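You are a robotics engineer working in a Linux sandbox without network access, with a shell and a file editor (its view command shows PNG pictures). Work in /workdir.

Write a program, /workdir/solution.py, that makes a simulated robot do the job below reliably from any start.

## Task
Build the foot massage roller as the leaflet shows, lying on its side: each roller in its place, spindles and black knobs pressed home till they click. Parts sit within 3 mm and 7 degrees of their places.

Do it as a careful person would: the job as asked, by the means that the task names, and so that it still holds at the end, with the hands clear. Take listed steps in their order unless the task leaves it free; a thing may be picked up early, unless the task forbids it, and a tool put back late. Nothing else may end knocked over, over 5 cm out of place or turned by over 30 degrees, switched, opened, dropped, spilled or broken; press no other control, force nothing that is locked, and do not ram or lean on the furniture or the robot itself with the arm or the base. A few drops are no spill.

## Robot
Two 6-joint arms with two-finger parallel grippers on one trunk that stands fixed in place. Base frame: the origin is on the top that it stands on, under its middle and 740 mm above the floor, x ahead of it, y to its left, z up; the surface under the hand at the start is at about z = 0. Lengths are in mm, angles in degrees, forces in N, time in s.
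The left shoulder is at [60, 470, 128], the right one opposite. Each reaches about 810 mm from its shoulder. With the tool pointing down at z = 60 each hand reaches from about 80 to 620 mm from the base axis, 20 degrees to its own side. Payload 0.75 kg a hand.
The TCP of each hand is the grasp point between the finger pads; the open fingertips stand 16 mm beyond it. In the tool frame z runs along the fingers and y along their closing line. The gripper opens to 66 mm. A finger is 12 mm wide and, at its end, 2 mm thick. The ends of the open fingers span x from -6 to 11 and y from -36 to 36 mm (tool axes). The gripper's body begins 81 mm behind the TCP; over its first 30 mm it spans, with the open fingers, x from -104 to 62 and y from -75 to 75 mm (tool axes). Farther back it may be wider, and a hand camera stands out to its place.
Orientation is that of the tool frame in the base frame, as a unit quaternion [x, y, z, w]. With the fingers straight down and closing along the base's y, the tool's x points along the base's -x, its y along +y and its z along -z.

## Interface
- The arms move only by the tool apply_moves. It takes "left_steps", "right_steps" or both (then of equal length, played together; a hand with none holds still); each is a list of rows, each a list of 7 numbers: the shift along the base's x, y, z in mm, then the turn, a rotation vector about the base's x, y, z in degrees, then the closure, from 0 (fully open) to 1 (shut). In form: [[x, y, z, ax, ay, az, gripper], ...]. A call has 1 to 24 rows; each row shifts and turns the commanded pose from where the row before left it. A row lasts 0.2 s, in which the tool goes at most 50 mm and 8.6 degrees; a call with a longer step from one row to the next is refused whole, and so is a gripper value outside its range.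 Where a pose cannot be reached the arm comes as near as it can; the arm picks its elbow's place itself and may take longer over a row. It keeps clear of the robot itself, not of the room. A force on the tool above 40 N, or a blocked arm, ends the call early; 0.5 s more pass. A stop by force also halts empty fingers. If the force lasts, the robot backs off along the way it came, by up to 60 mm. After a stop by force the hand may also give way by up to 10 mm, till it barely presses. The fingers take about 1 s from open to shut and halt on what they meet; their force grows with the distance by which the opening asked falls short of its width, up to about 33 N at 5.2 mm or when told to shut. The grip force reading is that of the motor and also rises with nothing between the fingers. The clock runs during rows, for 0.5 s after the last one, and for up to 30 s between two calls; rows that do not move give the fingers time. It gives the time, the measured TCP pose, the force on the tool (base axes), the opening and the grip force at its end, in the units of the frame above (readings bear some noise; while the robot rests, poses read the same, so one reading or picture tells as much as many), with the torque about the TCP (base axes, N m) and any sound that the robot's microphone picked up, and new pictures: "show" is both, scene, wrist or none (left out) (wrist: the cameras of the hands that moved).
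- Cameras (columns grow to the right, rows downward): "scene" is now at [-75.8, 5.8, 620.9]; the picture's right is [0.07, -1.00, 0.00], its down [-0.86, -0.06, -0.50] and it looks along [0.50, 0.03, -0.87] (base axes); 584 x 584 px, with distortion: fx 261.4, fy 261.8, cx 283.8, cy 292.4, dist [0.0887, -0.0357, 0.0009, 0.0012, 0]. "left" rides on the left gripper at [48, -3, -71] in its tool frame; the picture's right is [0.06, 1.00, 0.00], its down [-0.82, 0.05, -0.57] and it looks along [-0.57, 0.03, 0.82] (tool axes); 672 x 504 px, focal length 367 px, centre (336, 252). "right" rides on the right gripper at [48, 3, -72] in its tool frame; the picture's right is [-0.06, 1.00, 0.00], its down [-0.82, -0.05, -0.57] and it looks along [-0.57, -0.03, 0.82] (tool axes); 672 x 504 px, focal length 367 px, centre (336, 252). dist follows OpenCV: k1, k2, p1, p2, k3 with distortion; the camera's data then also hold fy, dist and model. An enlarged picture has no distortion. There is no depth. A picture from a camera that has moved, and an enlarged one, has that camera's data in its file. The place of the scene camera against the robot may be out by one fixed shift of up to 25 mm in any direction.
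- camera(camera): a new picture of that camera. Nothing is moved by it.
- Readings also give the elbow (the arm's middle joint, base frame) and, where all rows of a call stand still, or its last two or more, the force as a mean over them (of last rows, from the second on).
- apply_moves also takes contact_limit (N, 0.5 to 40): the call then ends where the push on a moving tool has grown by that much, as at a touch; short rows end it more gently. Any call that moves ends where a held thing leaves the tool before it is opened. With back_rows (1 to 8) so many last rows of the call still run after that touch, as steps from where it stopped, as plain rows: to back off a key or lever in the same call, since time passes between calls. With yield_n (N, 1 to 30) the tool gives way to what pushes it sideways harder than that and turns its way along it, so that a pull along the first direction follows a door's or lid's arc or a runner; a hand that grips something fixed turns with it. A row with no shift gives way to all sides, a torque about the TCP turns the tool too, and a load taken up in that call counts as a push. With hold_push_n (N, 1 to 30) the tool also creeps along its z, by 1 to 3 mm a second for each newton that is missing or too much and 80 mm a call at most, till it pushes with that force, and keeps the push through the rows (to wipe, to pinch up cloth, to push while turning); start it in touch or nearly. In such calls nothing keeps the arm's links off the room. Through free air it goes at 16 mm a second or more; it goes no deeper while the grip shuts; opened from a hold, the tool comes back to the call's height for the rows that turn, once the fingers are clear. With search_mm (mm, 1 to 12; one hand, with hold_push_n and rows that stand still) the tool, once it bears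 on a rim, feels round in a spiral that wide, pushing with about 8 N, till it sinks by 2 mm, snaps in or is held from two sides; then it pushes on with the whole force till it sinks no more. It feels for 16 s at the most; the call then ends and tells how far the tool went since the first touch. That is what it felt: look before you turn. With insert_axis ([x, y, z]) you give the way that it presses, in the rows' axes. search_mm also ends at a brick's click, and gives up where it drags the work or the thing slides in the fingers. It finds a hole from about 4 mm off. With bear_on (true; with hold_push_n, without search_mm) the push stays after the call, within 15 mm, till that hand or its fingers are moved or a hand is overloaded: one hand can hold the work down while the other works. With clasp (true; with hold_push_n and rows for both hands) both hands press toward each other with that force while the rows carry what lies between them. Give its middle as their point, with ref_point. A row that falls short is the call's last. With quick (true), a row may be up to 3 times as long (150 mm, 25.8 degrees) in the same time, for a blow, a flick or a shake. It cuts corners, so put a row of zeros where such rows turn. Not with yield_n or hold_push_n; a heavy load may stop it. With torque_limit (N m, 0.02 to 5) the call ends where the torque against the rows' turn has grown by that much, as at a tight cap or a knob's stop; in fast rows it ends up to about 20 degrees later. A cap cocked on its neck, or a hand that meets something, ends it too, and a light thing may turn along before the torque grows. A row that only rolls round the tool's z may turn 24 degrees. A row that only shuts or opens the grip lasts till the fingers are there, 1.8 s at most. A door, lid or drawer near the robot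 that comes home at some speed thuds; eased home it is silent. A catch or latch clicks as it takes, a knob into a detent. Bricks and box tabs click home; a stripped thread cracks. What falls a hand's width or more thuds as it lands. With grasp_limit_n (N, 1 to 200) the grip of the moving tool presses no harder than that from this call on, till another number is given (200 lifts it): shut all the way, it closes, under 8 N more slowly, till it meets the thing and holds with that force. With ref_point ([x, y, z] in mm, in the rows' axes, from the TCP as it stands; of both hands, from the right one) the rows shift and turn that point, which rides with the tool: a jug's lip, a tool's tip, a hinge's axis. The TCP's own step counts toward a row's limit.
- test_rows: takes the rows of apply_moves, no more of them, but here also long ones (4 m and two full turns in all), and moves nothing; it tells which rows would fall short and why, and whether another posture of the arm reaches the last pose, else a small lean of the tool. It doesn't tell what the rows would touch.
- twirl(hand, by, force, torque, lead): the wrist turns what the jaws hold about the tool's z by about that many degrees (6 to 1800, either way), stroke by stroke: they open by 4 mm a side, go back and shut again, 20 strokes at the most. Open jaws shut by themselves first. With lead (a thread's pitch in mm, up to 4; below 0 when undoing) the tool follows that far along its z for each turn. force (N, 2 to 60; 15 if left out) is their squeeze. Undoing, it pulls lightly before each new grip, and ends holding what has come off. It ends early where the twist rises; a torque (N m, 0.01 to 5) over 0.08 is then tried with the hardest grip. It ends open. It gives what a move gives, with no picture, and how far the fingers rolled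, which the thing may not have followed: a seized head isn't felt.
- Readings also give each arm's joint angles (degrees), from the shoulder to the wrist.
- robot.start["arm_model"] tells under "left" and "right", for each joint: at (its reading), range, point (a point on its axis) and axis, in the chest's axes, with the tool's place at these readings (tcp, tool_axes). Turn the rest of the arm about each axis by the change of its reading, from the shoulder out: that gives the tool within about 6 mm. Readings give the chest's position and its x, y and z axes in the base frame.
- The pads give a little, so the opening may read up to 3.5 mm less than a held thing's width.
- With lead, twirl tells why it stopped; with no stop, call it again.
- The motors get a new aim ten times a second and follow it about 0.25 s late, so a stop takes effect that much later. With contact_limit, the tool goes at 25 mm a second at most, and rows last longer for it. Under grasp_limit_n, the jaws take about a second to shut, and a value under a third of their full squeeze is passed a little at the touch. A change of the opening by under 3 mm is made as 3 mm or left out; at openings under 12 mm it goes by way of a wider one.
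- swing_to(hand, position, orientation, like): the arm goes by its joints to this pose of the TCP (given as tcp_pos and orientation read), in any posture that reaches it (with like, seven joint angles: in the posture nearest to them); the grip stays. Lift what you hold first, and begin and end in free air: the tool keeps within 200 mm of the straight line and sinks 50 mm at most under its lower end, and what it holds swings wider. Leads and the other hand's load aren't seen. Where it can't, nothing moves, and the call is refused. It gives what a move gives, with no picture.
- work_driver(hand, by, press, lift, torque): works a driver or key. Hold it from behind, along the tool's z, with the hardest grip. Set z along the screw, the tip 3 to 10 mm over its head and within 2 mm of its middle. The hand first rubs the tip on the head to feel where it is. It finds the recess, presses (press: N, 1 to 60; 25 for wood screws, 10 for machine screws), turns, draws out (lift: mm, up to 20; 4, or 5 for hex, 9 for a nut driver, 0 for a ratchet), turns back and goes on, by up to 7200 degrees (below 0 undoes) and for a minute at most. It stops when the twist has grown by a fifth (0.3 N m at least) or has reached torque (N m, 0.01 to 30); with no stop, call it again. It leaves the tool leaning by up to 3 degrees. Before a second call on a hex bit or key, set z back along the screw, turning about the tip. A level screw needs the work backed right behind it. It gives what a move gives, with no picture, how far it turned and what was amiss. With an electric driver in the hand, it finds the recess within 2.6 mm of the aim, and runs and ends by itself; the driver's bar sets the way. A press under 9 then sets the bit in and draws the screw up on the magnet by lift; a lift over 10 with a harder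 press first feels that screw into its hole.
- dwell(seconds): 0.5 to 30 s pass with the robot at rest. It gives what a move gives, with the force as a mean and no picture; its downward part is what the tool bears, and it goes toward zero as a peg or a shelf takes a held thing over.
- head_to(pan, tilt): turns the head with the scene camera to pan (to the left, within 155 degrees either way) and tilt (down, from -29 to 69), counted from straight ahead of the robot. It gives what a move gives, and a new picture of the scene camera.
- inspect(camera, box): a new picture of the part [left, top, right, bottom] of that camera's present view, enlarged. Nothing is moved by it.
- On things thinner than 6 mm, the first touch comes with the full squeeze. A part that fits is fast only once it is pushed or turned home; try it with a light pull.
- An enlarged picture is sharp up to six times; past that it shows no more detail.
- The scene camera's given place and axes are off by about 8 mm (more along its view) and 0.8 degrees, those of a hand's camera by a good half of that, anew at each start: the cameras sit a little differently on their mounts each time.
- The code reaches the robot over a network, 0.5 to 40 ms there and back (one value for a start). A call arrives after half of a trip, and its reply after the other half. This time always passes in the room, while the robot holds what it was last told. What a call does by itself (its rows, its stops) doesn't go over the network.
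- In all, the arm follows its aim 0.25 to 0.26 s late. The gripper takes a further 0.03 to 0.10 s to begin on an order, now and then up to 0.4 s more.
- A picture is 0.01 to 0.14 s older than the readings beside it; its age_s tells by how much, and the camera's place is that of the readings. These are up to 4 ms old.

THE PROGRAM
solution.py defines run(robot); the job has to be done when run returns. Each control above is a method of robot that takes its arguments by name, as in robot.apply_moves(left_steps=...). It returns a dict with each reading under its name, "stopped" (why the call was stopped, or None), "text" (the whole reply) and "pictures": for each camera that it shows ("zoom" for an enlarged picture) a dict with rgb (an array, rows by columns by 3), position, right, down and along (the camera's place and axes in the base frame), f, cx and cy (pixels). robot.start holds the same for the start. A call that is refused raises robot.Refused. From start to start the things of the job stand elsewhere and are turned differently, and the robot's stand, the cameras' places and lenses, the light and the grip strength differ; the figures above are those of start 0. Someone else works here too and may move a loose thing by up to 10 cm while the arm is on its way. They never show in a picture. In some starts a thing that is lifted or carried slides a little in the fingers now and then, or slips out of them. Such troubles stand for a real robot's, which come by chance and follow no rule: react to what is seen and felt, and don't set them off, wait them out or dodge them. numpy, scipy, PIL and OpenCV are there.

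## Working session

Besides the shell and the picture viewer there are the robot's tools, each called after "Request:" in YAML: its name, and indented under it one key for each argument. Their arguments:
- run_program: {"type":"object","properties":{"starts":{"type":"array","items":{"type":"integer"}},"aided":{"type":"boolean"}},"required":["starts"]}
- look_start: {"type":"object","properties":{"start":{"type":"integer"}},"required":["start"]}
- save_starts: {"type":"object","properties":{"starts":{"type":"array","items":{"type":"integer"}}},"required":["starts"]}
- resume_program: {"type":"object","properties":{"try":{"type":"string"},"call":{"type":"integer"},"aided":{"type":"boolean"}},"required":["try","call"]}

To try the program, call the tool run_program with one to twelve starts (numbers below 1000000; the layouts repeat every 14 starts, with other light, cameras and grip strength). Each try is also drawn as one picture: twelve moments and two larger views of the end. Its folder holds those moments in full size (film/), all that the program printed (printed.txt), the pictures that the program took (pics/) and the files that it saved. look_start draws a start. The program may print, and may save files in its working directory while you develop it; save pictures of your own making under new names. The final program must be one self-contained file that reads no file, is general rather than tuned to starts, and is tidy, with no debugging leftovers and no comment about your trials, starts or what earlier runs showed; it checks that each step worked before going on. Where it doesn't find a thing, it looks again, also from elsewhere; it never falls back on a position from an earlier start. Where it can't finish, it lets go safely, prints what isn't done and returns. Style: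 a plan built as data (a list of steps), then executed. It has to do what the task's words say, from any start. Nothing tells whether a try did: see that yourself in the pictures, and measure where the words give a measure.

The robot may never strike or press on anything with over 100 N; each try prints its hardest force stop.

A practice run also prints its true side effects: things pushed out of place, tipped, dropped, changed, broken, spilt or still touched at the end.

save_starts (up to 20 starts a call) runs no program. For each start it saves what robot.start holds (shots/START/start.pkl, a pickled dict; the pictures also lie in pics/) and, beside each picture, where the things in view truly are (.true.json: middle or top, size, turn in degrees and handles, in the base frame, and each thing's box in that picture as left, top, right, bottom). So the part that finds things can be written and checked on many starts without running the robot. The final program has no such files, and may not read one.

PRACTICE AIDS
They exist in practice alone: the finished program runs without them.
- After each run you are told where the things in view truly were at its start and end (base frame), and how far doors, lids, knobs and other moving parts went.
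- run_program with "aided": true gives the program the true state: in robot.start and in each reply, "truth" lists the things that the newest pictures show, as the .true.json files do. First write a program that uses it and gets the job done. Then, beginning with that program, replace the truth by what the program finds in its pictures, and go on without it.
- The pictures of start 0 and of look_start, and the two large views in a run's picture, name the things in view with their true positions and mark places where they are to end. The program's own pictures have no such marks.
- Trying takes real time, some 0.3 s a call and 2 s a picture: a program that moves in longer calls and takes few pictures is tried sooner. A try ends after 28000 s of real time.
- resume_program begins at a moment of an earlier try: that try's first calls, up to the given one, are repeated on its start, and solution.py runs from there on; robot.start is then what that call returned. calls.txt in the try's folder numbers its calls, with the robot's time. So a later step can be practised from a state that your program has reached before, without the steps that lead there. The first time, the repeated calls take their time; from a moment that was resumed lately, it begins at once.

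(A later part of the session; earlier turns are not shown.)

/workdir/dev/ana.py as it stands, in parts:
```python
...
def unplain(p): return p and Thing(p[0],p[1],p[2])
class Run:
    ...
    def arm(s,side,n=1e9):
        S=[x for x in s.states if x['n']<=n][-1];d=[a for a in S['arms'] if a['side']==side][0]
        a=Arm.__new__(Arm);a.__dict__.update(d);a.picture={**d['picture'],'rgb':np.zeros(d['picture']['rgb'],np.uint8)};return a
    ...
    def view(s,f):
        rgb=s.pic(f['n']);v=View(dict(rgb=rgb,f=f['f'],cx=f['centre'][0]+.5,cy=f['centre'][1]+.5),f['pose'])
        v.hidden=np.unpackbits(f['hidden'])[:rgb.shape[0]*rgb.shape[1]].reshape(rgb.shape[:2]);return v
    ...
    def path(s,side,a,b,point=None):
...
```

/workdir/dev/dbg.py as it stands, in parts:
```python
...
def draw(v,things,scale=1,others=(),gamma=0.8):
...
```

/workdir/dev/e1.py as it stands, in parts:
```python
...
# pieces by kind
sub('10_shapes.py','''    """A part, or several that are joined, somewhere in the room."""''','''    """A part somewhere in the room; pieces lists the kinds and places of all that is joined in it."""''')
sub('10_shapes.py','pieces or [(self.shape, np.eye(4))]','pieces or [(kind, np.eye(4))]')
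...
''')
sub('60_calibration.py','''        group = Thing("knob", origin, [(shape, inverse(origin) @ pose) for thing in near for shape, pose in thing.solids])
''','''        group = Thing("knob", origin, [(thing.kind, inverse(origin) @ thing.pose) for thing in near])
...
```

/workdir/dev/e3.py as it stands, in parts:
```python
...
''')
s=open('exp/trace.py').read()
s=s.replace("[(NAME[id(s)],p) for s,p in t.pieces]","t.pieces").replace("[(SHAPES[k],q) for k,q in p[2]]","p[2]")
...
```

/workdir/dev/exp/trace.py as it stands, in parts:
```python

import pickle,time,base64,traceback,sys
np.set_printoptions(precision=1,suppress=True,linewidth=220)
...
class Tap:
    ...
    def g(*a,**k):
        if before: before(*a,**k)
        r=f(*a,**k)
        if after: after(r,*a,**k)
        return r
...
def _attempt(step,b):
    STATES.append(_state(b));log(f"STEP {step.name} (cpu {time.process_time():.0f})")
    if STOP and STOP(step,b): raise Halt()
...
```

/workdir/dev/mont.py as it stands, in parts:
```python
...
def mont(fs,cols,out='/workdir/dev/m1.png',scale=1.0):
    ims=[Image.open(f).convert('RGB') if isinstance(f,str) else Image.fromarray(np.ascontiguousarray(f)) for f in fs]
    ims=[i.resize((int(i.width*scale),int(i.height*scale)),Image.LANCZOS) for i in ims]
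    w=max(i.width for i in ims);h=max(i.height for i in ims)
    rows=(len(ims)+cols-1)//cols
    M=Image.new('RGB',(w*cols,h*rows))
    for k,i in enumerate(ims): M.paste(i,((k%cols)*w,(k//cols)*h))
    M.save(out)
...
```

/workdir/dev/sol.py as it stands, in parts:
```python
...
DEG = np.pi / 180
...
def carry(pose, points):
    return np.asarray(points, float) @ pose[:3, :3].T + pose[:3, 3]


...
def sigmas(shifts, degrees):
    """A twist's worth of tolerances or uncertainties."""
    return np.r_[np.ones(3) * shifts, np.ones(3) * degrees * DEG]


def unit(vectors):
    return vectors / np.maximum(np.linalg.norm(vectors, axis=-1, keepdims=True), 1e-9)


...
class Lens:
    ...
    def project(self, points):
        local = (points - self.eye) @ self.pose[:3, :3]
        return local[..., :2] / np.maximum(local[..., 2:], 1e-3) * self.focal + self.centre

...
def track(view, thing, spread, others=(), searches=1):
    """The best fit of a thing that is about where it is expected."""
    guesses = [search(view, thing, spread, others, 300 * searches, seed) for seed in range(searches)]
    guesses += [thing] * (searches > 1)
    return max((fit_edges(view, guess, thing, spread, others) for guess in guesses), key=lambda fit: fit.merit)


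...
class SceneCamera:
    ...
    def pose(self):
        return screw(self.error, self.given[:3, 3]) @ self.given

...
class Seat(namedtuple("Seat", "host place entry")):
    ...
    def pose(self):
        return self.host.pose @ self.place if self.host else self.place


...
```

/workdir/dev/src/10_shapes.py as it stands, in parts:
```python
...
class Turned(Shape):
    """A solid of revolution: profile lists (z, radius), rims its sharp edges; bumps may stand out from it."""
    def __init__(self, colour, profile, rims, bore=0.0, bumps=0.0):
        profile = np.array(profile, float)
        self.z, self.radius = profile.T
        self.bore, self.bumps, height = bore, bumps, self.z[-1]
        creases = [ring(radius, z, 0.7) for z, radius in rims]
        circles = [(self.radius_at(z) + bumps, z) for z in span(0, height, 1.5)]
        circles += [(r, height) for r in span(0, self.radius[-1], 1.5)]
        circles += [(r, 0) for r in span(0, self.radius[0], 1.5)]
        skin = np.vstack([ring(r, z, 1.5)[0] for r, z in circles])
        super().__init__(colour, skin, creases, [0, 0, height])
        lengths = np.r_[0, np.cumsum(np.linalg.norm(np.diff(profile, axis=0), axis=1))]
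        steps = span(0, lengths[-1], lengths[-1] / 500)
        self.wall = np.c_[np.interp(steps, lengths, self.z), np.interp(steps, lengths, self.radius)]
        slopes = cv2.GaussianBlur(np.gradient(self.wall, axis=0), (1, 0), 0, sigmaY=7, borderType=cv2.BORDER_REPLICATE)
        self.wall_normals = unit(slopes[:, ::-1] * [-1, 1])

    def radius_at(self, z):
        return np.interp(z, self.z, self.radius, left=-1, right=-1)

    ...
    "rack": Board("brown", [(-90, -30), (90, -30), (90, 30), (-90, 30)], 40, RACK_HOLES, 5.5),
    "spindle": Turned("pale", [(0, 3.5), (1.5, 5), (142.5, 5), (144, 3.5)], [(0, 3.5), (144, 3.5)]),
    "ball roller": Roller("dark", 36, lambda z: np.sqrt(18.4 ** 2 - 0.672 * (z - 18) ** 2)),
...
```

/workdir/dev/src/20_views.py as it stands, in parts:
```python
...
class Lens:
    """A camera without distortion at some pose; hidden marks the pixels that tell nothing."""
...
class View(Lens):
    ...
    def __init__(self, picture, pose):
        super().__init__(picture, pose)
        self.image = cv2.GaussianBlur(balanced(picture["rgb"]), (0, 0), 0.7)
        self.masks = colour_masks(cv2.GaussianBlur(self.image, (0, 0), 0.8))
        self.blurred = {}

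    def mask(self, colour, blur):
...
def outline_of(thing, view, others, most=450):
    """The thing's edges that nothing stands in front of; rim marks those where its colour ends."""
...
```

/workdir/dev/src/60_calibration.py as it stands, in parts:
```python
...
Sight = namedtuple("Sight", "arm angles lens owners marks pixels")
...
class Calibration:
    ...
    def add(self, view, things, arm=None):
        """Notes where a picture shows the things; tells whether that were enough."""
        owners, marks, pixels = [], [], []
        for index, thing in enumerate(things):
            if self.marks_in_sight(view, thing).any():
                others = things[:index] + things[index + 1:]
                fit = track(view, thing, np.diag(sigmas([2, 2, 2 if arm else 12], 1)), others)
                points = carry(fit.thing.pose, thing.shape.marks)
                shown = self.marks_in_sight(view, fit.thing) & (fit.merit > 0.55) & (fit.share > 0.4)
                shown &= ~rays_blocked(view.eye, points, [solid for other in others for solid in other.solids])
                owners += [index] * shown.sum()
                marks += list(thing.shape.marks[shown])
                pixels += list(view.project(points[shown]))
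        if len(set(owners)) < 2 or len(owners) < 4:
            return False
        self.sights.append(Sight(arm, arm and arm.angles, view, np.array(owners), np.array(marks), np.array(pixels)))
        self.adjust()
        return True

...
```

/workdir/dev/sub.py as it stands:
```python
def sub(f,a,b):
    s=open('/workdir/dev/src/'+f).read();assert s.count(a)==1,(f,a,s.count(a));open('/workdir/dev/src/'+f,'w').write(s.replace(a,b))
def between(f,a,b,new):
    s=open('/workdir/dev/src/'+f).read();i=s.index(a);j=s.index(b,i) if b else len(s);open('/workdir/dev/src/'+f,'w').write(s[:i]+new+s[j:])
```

View /workdir/dev/m1.png

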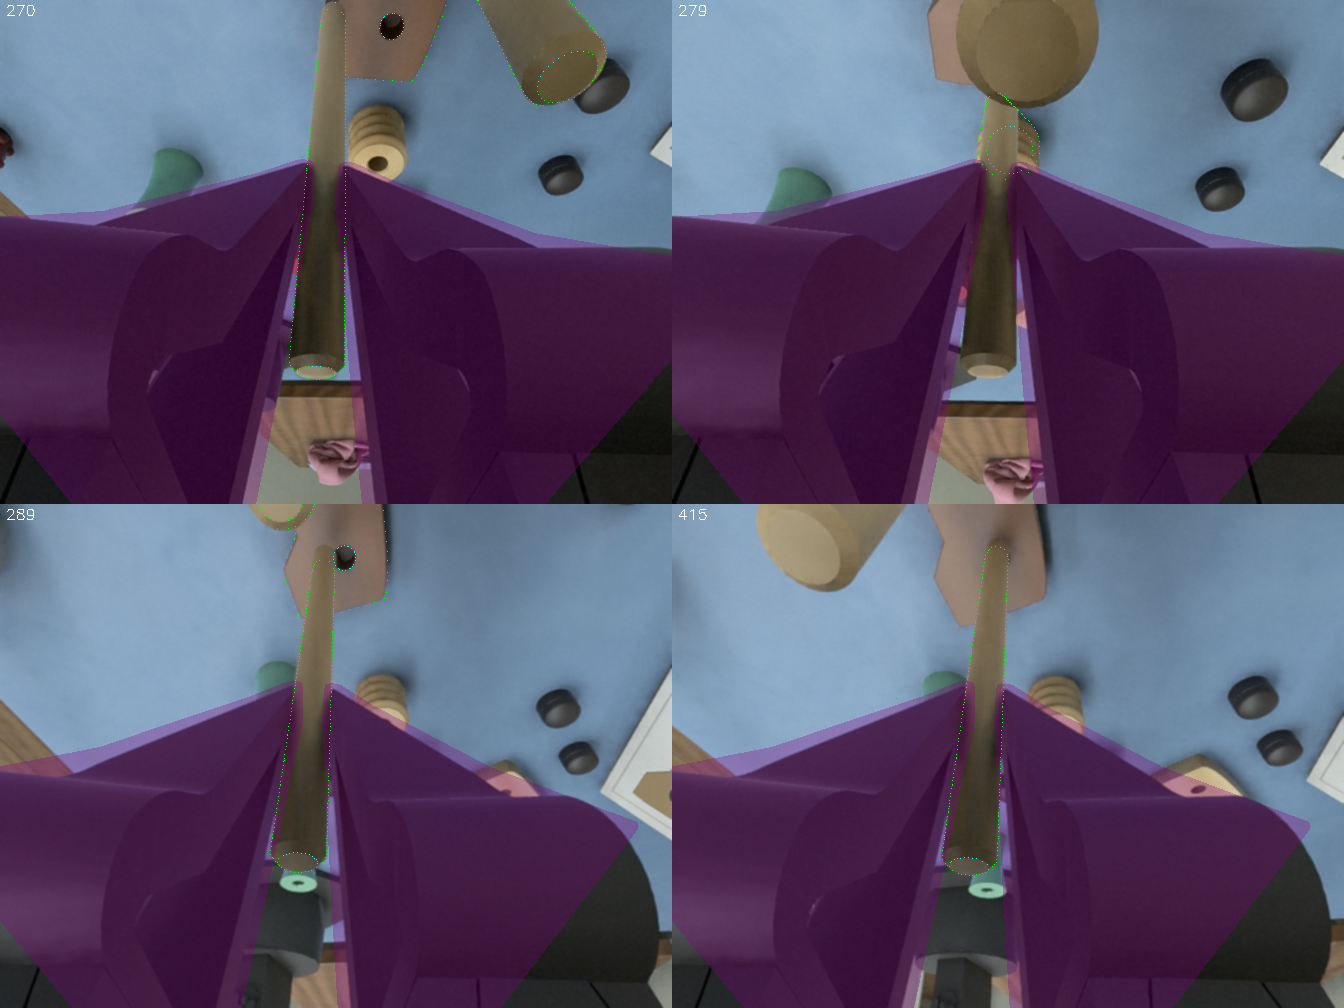

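```bash
cd /workdir/dev; sed -n '/ 289 .*measure_load/,/ 418 .*lowered/p' ../runs/036_start30/trace.txt | cut -c1-100 | awk 'NR<26 || NR>56'; cat > t20.py <<'EOF'
from ana import *
R=Run('036_start30');R.path('left',403,418)
for f in R.fits:
    if f['n'] in (289,343,403,415): P=f['fit'][1];print(f['n'],f['who'],P[:3,3],P[:3,2]/DEG, carry(P,[75,0,16]) if 'host' in f['who'] else '')
EOF
python3 t20.py
```

```text
 289   540     measure_load spindle e0.85 c0.69 s0.55 d[-0.   1.2 -0.2][-0.1  0.4  0. ]
 289   540     measure_host dark cheek e0.66 c0.78 s0.27 d[-0.2  1.8 -0.5][ 0.5  0.  -0. ]
 297   549      settled[ 0.3 -0.3  1.  -0.3 -0.2  5.8] F0.1
 298   550      dip 6.5 [207.3 -57.3  12.2] F3.9
 299   551      wiggle [207.4 -57.5  12.1] F2.2
 300   552      wiggle [207.4 -57.7  12.1] F2.0
 301   554      wiggle [207.7 -57.8  12.1] F3.0
 302   555      dip -3.5 [208.1 -59.2  13.4] F-0.3
 303   556      dip -3.5 [208.2 -59.3  13.8] F-3.6
 304   557      dip -3.5 [208.3 -59.4  13.7] F-4.2
 309   562      settled[-0.3 -0.5  1.2 -0.4 -0.4  2.8] F-2.4
 310   563      dip 6.3 [208.  -59.   12.1] F1.0
 311   564      wiggle [208.  -59.   12.1] F1.2
 312   566      wiggle [208.  -59.1  12.1] F0.2
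 313   567      wiggle [208.  -59.1  12. ] F3.4
 314   568      dip -3.5 [208.7 -61.3  16.5] F-1.7
 318   572      settled[-0.1  0.3  0.5 -0.1 -0.3  4.2] F-1.3
 319   573      dip 7.0 [206.8 -56.7  12.1] F-0.3
 320   574      wiggle [208.1 -60.5  12.2] F3.7
 321   576      wiggle [207.8 -60.5  12.1] F3.0
 322   576      wiggle [207.8 -60.8  12. ] F6.6
 323   578      dip -3.5 [208.5 -59.6  14.1] F-4.4
 324   579      dip -3.5 [209.  -60.6  18.4] F-1.5
 331   586      settled[ 0.4  0.3 -0.2 -0.1 -0.8  0.8] F0.7
 332   588      dip 7.7 [206.9 -57.5  13.4] F4.4
 392   653      settled[-0.3 -0.2 -0.3 -0.2 -0.5 -0.6] F-0.4
 393   654      dip 7.8 [208.4 -56.2  12.3] F0.5
 394   655      wiggle [208.1 -57.5  12.3] F1.1
 395   656      wiggle [209.2 -60.5  12.1] F5.5
 396   657      wiggle [208.4 -59.4  12.1] F0.7
 397   658      dip -3.5 [209.3 -58.2  13. ] F-3.6
 398   659      dip -3.5 [209.1 -57.4  13.3] F-4.3
 399   660      dip -3.5 [208.9 -57.6  13.4] F-4.6
 399   660    enter False miss[-0.6 -0.   2.1 -0.5 -0.6 -0.5] F-4.6
 403   664     measure_load spindle e0.86 c0.71 s0.57 d[0.5 1.4 0.1][ 1.8 -0.8 -0. ]
 403   664     measure_host dark cheek e0.69 c0.71 s0.19 d[ 0.2  1.8 -0.2][0. 0. 0.]
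 412   674      settled[ 0.3 -0.4  0.9 -0.1 -0.1  4. ] F-2.9
 413   675      dip 6.6 [207.9 -58.6  13.5] F2.1
 414   676      wiggle [208.5 -58.5  12.2] F1.7
 414   676    enter True miss[-0.1  0.7  3.6 -0.2 -0.   5.2] F1.7
 415   676     measure_load spindle e0.87 c0.71 s0.58 d[-0.  -0.  -0.2][ 0.3 -0.1  0. ]
 418   680      settled[ 0.3  3.3 -6.6  1.  -0.3  0.3] F12.0
 418   680    lowered miss[ 0.3  3.3 -6.6  1.  -0.3  0.3] F12.0 J[-71.6  32.8  62.4  -8.2  72.1  32.
403 camer [196.2 -54.6  32.5] dq 0 F [5.9, -18.6, 2.4] cmd [0 0 0 0 0 0] 
404 apply [212.5 -56.1  25.5] dq [ 1.98 -0.64  2.62 -0.86 -3.45  1.78] F [5.0, -18.0, 1.1] cmd [19.9  2.2 -6.7 -1.9  0.3  0.4] 
405 apply [208.8 -58.2  22.4] dq [ 0.05  0.31  0.11 -0.86 -0.36 -0.01] F [-0.4, -1.3, 3.5] cmd [ -2.5  -3.2 -18.7   1.2   1.2   0.1] 
406 apply [209.3 -59.3  19.9] dq [-0.    0.26  0.03  0.02 -0.35  0.01] F [0.2, -1.2, 4.2] cmd [ 0.2 -0.4 -2.3  0.1  0.   0. ] 
407 apply [206.7 -57.5  16.2] dq [-0.02  0.32  0.11 -0.32  0.24 -0.04] F [-0.5, 0.2, 2.1] cmd [-0.3  1.  -1.3  0.5  0.3  0.9] 
408 apply [208.2 -57.6  15.2] dq [ 0.   -0.01  0.2   0.02 -0.17  3.05] F [2.0, -7.3, 3.2] cmd [-0.1 -0.   2.  -0.5 -0.9 -3.9] 
409 apply [207.4 -57.5  15.1] dq [ 0.01  0.01 -0.   -0.16  0.05  0.01] F [2.4, -9.0, -0.5] cmd [ 0.  -0.  12.3 -1.2 -0.4  0.1] 
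410 apply [207.7 -56.9  15.9] dq [ 0.01 -0.07 -0.03 -0.03  0.24  1.65] F [2.7, -9.5, -1.9] cmd [-0.3 -0.1  1.4 -0.3 -0.3 -1.6] 
411 apply [207.9 -56.9  16.4] dq [-0.   -0.08  0.03  0.04 -0.02 -0.  ] F [-0.5, 0.1, -4.3] cmd [ 0.2 -0.8  1.1 -0.3 -0.1  0.1] 
412 apply [208.2 -57.8  16.8] dq [-0.01 -0.02 -0.03  0.02 -0.15  0.  ] F [-0.3, -1.6, -2.9] cmd [ 0.2 -0.5 -2.8  0.1  0.   0. ] 
413 apply [207.9 -58.6  13.5] dq [ 0.04  0.37 -0.01 -0.18 -0.23  0.04] F [-1.6, 4.8, 2.1] cmd [ -0.    0.  -16.2   1.6   0.5  -0. ] 
414 apply [208.5 -58.5  12.2] dq [-0.01  0.14 -0.    0.05 -0.01  1.3 ] F [-3.5, 5.4, 1.7] cmd [-0.5 -0.1 -1.6  0.  -0.1 -1.4] 
415 camer [208.5 -58.5  12.2] dq [0. 0. 0. 0. 0. 0.] F [-3.5, 5.4, 1.7] cmd [0 0 0 0 0 0] 
416 apply [209.2 -63.   11.9] dq [ 0.02 -0.73  1.49  0.06 -2.33 -3.92] F [4.3, -11.5, 9.4] cmd [ 1.4  0.7 -2.6 -0.2  0.3  4.6] 
417 apply [208.  -61.9  12. ] dq [ 0.02 -0.44  0.77 -0.19 -0.41 -0.05] F [1.6, -6.2, 8.5] cmd [-1.2  2.7 -5.1  0.5  0.2 -0. ] 
418 apply [208.  -61.5  12. ] dq [-0.03 -0.43  0.77  0.12 -0.64 -0.65] F [3.5, -11.0, 12.0] cmd [ 0.4  1.9 -3.7  0.3 -0.   0.9] 
289 measure_load [198.76 -56.47  30.22] [ 0.69 -0.41 57.29] 
289 measure_host [198.53  16.65  -0.6 ] [ 0.09 -0.45 57.29] [207.94 -57.89  14.8 ]
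343 measure_load [197.66 -56.76  33.25] [ 0.13 -0.63 57.29] 
343 measure_host [198.79  16.81  -0.33] [ 0.07 -0.08 57.3 ] [208.29 -57.61  15.55]
403 measure_load [196.17 -54.55  32.46] [-0.36 -1.85 57.26] 
403 measure_host [198.92  16.62  -0.3 ] [ 0.06  0.02 57.3 ] [208.4  -57.78  15.72]
415 measure_load [208.56 -58.12  11.95] [ 0.04 -0.53 57.29] 
```

```bash
cd /workdir/dev; cat > t20.py <<'EOF'
from ana import *
R=Run('036_start30')
H=unplain([f for f in R.fits if f['n']==403 and 'host' in f['who']][0]['fit'])
ims=[]
for n in (289,403,415):
    f=[f for f in R.fits if f['n']==n and 'load' in f['who']][0];v=R.view(f);L=unplain(f['fit'])
    h=track(v,H,np.diag(sigmas([2.5,2.5,1.2],[.3,.3,.8])),[L],2);print(h[1:],carry(h.thing.pose,[75,0,16]),L.pose[:3,3],v.eye)
    c=v.project(L.pose[None,:3,3])[0].astype(int)
    for T in ([],[L,h.thing]):
        im=draw(v,T,5,gamma=.7);y0=max(c[1]-35,0);ims.append(im[y0*5:(y0+80)*5,(c[0]-40)*5:(c[0]+40)*5])
mont(ims[::2]+ims[1::2],3)
EOF
python3 t20.py
```

```text
(np.float64(0.6553881618372074), np.float64(0.7847729886953647), np.float64(0.25666666666666665)) [207.92 -57.89  14.78] [198.76 -56.47  30.22] [217.17  -0.38 206.13]
(np.float64(0.6886266135950962), np.float64(0.7230095857133468), np.float64(0.18)) [208.37 -57.78  15.58] [196.17 -54.55  32.46] [212.33  -0.95 207.3 ]
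(np.float64(0.6732080512978024), np.float64(0.9105079731061345), np.float64(0.41333333333333333)) [209.05 -58.55  13.95] [208.56 -58.12  11.95] [231.25  -1.74 185.27]
```

View /workdir/dev/m1.png

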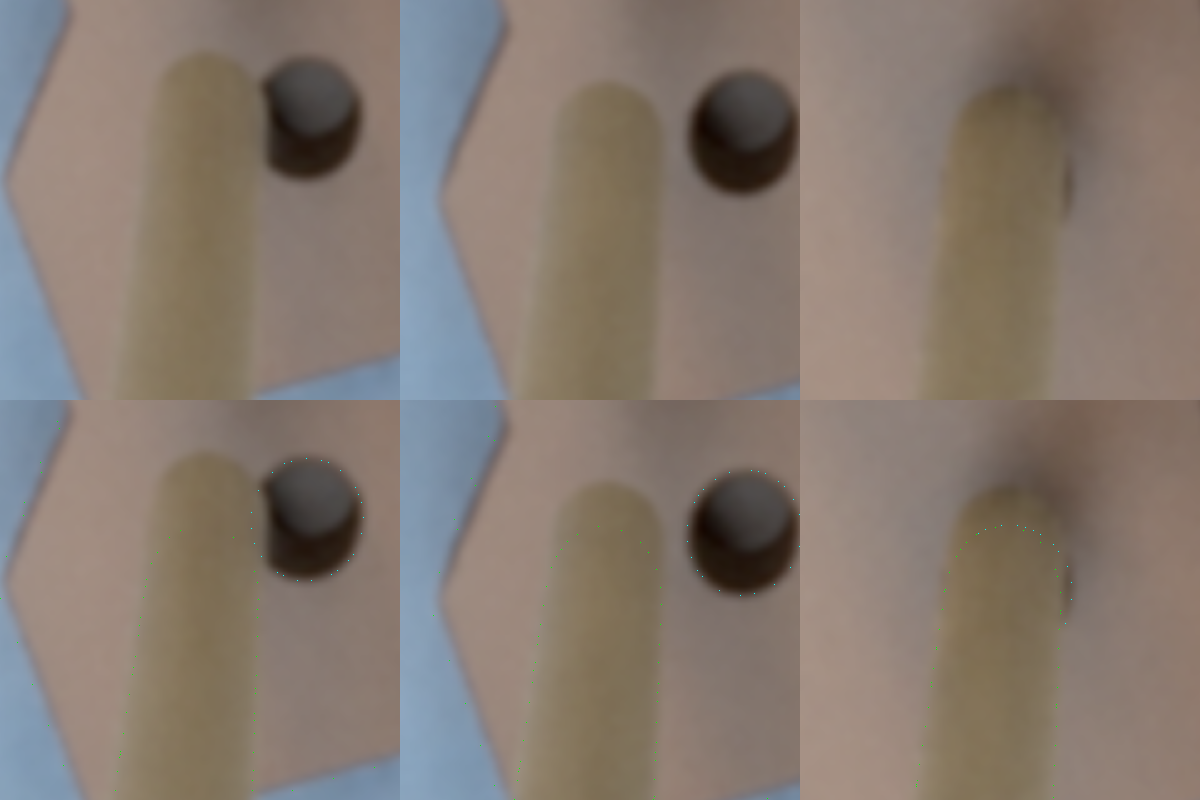

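```bash
free -m; cat /sys/fs/cgroup/memory.max /sys/fs/cgroup/memory.peak /sys/fs/cgroup/memory.events 2>/dev/null; dmesg 2>/dev/null | tail -3; df -h /workdir /tmp | cat; du -sh /workdir/runs; ls -la --time-style=full-iso /workdir/runs/036_start32/pics | tail -4; ls -la --time-style=full-iso /workdir/runs/036_start*/trace.txt /workdir/runs/036_start*/film.png; ps aux | head -20 | cut -c1-150
```

```text
               total        used        free      shared  buff/cache   available
Mem:            3984         343        3531          13         332        3641
Swap:              0           0           0
Filesystem      Size  Used Avail Use% Mounted on
/dev/vda        252G  3.1G   79G   4% /
/dev/vda        252G  3.1G   79G   4% /
1.6G	/workdir/runs
-rw-r--r-- 1 agent agent    197 1970-01-01 00:00:00.000000000 +0000 082_right.json
-rw-r--r-- 1 agent agent 443355 1970-01-01 00:00:00.000000000 +0000 082_right.png
-rw-r--r-- 1 agent agent    195 1970-01-01 00:00:00.000000000 +0000 085_right.json
-rw-r--r-- 1 agent agent 413649 1970-01-01 00:00:00.000000000 +0000 085_right.png
-rw-r--r-- 1 agent agent  898241 1970-01-01 00:00:00.000000000 +0000 /workdir/runs/036_start28/film.png
-rw-r--r-- 1 agent agent    9576 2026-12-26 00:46:22.072418543 +0000 /workdir/runs/036_start28/trace.txt
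-rw-r--r-- 1 agent agent  889010 1970-01-01 00:00:00.000000000 +0000 /workdir/runs/036_start29/film.png
-rw-r--r-- 1 agent agent    5147 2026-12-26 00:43:12.712409490 +0000 /workdir/runs/036_start29/trace.txt
-rw-r--r-- 1 agent agent  952886 1970-01-01 00:00:00.000000000 +0000 /workdir/runs/036_start30/film.png
-rw-r--r-- 1 agent agent   12929 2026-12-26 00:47:29.108421748 +0000 /workdir/runs/036_start30/trace.txt
-rw-r--r-- 1 agent agent 1105436 1970-01-01 00:00:00.000000000 +0000 /workdir/runs/036_start32/film.png
-rw-r--r-- 1 agent agent     120 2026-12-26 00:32:26.064378576 +0000 /workdir/runs/036_start32/trace.txt
-rw-r--r-- 1 agent agent  892344 1970-01-01 00:00:00.000000000 +0000 /workdir/runs/036_start34/film.png
-rw-r--r-- 1 agent agent   40382 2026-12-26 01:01:42.496462545 +0000 /workdir/runs/036_start34/trace.txt
-rw-r--r-- 1 agent agent  909300 1970-01-01 00:00:00.000000000 +0000 /workdir/runs/036_start37/film.png
-rw-r--r-- 1 agent agent   42789 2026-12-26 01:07:06.828478050 +0000 /workdir/runs/036_start37/trace.txt
USER       PID %CPU %MEM    VSZ   RSS TTY      STAT START   TIME COMMAND
root         1  0.4  0.3  65528 13568 ?        S<Ll Dec25   1:03 /process_api --firecracker-init --addr 0.0.0.0:2024 --max-ws-buffer-size 32768 --bloc
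root         2  0.0  0.0      0     0 ?        S    Dec25   0:00 [kthreadd]
root         3  0.0  0.0      0     0 ?        S    Dec25   0:00 [pool_workqueue_release]
root         4  0.0  0.0      0     0 ?        I<   Dec25   0:00 [kworker/R-rcu_gp]
root         5  0.0  0.0      0     0 ?        I<   Dec25   0:00 [kworker/R-sync_wq]
root         6  0.0  0.0      0     0 ?        I<   Dec25   0:00 [kworker/R-kvfree_rcu_reclaim]
root         7  0.0  0.0      0     0 ?        I<   Dec25   0:00 [kworker/R-slub_flushwq]
root         8  0.0  0.0      0     0 ?        I<   Dec25   0:00 [kworker/R-netns]
root        10  0.0  0.0      0     0 ?        I<   Dec25   0:00 [kworker/0:0H-kblockd]
root        13  0.0  0.0      0     0 ?        I<   Dec25   0:00 [kworker/R-mm_percpu_wq]
root        14  0.0  0.0      0     0 ?        S    Dec25   0:00 [ksoftirqd/0]
root        15  0.0  0.0      0     0 ?        I    Dec25   0:01 [rcu_preempt]
root        16  0.0  0.0      0     0 ?        S    Dec25   0:00 [rcu_exp_par_gp_kthread_worker/0]
root        17  0.0  0.0      0     0 ?        S    Dec25   0:00 [rcu_exp_gp_kthread_worker]
root        18  0.0  0.0      0     0 ?        S    Dec25   0:00 [migration/0]
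root        19  0.0  0.0      0     0 ?        I<   Dec25   0:00 [kworker/R-vmap_drain]
root        20  0.0  0.0      0     0 ?        I<   Dec25   0:00 [kworker/R-vmap_drain_helpers]
root        21  0.0  0.0      0     0 ?        S    Dec25   0:00 [cpuhp/0]
root        22  0.0  0.0      0     0 ?        S    Dec25   0:00 [cpuhp/1]
```

```bash
cd /workdir/dev; cat > e4.py <<'EOF'
from sub import *
sub('20_views.py','''        self.blurred = {}
''','''        self.lens, self.blurred = Lens(picture, pose), {}
''')
sub('60_calibration.py','Sight(arm, arm and arm.angles, view, ','Sight(arm, arm and arm.angles, view.lens, ')
sub('10_shapes.py','''        self.wall = np.c_[np.interp(steps, lengths, self.z), np.interp(steps, lengths, self.radius)]
        slopes = cv2.GaussianBlur(np.gradient(self.wall, axis=0), (1, 0), 0, sigmaY=7, borderType=cv2.BORDER_REPLICATE)
        self.wall_normals = unit(slopes[:, ::-1] * [-1, 1])
''','''        wall = np.c_[np.interp(steps, lengths, self.z), np.interp(steps, lengths, self.radius)]
        slopes = cv2.GaussianBlur(np.gradient(wall, axis=0), (1, 0), 0, sigmaY=7, borderType=cv2.BORDER_REPLICATE)
        normals = unit(slopes[:, ::-1] * [-1, 1])
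        telling = (abs(np.gradient(normals[:, 0])) > 1e-4) | (np.arange(len(wall)) % 14 == 0)  # few where it is straight
        self.wall, self.wall_normals = wall[telling], normals[telling]
''')
sub('10_shapes.py','''    "spindle": Turned("pale", [(0, 3.5), (1.5, 5), (142.5, 5), (144, 3.5)], [(0, 3.5), (144, 3.5)]),''','''    "spindle": Turned("pale", [(0, 3.5), (1.5, 5), (142.5, 5), (144, 3.5)], [(0, 3.5), (1.5, 5), (144, 3.5)]),''')
s=open('exp/trace.py').read()
s=s.replace('(cpu {time.process_time():.0f})','(cpu {time.process_time():.0f} mem {resource.getrusage(0).ru_maxrss//1024})').replace('import pickle,','import resource,pickle,')
open('exp/trace.py','w').write(s)
EOF
python3 e4.py; python3 build.py; cat > t21.py <<'EOF'
from ana import *
ims=[];k=0
for name in ['036_start30','036_start28','036_start34','036_start37','036_start29']:
    R=Run(name);seen=set()
    for f in R.fits:
        if f['who']!='measure_load' or f['thing'][0]!='spindle' or f['n'] in seen: continue
        seen.add(f['n'])
        h=[g for g in R.fits if g['n']==f['n'] and 'host' in g['who']]
        if not h or (name[-2:]=='34' and f['n']>240): continue
        v=R.view(f);L=unplain(f['thing']);H=unplain(h[0]['fit'])
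        r=track(v,L,f['spread'],[H],3);old=f['fit'][1]
        print(name[-2:],f['n'],f"e{r.edges:.2f} c{r.colour:.2f} s{r.share:.2f}",'tip new-old',r.thing.pose[:3,3]-old[:3,3],'vs prior',r.thing.pose[:3,3]-L.pose[:3,3])
        c=v.project(r.thing.pose[None,:3,3])[0].astype(int);im=draw(v,[],4,gamma=.7)
        for u in v.project(outline_of(r.thing,v,[H]).points): cv2.circle(im,tuple(np.round((u+.5)*4-.5).astype(int)),1,(0,255,0),-1)
        y0=max(c[1]-22,0);ims.append(im[y0*4:(y0+48)*4,(c[0]-20)*4:(c[0]+20)*4])
mont(ims,7)
EOF
python3 t21.py
```

```text
1966 lines
30 124 e0.95 c0.92 s0.61 tip new-old [ 0.3  -0.09 -0.02] vs prior [-1.75  0.24  0.44]
30 199 e0.91 c0.88 s0.60 tip new-old [ 0.24 -0.28  0.08] vs prior [-0.2   0.17  0.32]
30 242 e0.87 c0.67 s0.72 tip new-old [-0.21 -1.42 -0.16] vs prior [0.19 0.08 0.06]
30 289 e0.83 c0.66 s0.71 tip new-old [ 0.06  0.38 -0.09] vs prior [-0.43  1.5  -0.3 ]
30 343 e0.82 c0.71 s0.71 tip new-old [-0.06 -0.4  -0.2 ] vs prior [0.   0.7  0.12]
30 403 e0.83 c0.70 s0.74 tip new-old [-0.3  -1.43 -0.12] vs prior [ 1.14  2.18 -0.01]
28 118 e0.92 c0.88 s0.59 tip new-old [-0.03 -0.31 -0.18] vs prior [0.31 0.65 0.01]
28 170 e0.87 c0.84 s0.63 tip new-old [-0.18 -0.35  0.05] vs prior [2.82 3.25 0.69]
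28 220 e0.93 c0.93 s0.63 tip new-old [ 0.06 -0.27  0.06] vs prior [-0.57  0.33 -0.16]
28 270 e0.93 c0.77 s0.82 tip new-old [ 0.12  2.08 -0.04] vs prior [-0.25 -0.35  0.93]
28 286 e0.35 c0.51 s0.92 tip new-old [ 0.79  3.32 -0.31] vs prior [ 0.62 -0.75  0.08]
34 105 e0.94 c0.83 s0.56 tip new-old [ 0.   -0.29 -0.08] vs prior [0.3  1.17 0.7 ]
34 156 e0.93 c0.87 s0.56 tip new-old [ 0.   -0.21 -0.05] vs prior [-0.    3.26  0.21]
34 196 e0.92 c0.83 s0.59 tip new-old [ 0.01 -0.1  -0.07] vs prior [-0.16  0.2  -0.43]
34 234 e0.91 c0.83 s0.60 tip new-old [ 0.18 -0.19  0.12] vs prior [ 0.3  -0.38 -0.31]
37 129 e0.89 c0.87 s0.59 tip new-old [ 0.08 -0.62 -0.04] vs prior [ 0.3  -0.21  0.95]
37 174 e0.92 c0.71 s0.60 tip new-old [ 0.1  -0.45 -0.17] vs prior [-0.42  0.46 -0.16]
37 224 e0.94 c0.89 s0.68 tip new-old [ 0.15 -0.51  0.02] vs prior [-1.21  2.54  1.12]
37 277 e0.86 c0.68 s0.82 tip new-old [ 0.03 -0.24  0.02] vs prior [-0.01  0.04  1.04]
37 332 e0.82 c0.70 s0.85 tip new-old [-0.11  0.69  0.01] vs prior [-0.66  4.45  0.33]
37 384 e0.95 c0.60 s0.80 tip new-old [ 0.01 -0.04  0.01] vs prior [-0.85  5.73  0.26]
37 425 e0.95 c0.63 s0.75 tip new-old [ 0.   -0.08  0.03] vs prior [-0.29  4.18  0.06]
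37 468 e0.95 c0.55 s0.75 tip new-old [-0.   -0.44  0.02] vs prior [ 0.13  1.56 -0.69]
37 514 e0.94 c0.57 s0.69 tip new-old [ 0.6  -0.01  0.01] vs prior [-7.79  0.33  0.15]
37 542 e0.86 c0.81 s0.68 tip new-old [ 0.12 -1.06  0.2 ] vs prior [-0.33  3.67 -0.5 ]
29 119 e0.90 c0.68 s0.60 tip new-old [-0.02 -0.36  0.02] vs prior [-0.4   2.3  -0.51]
```

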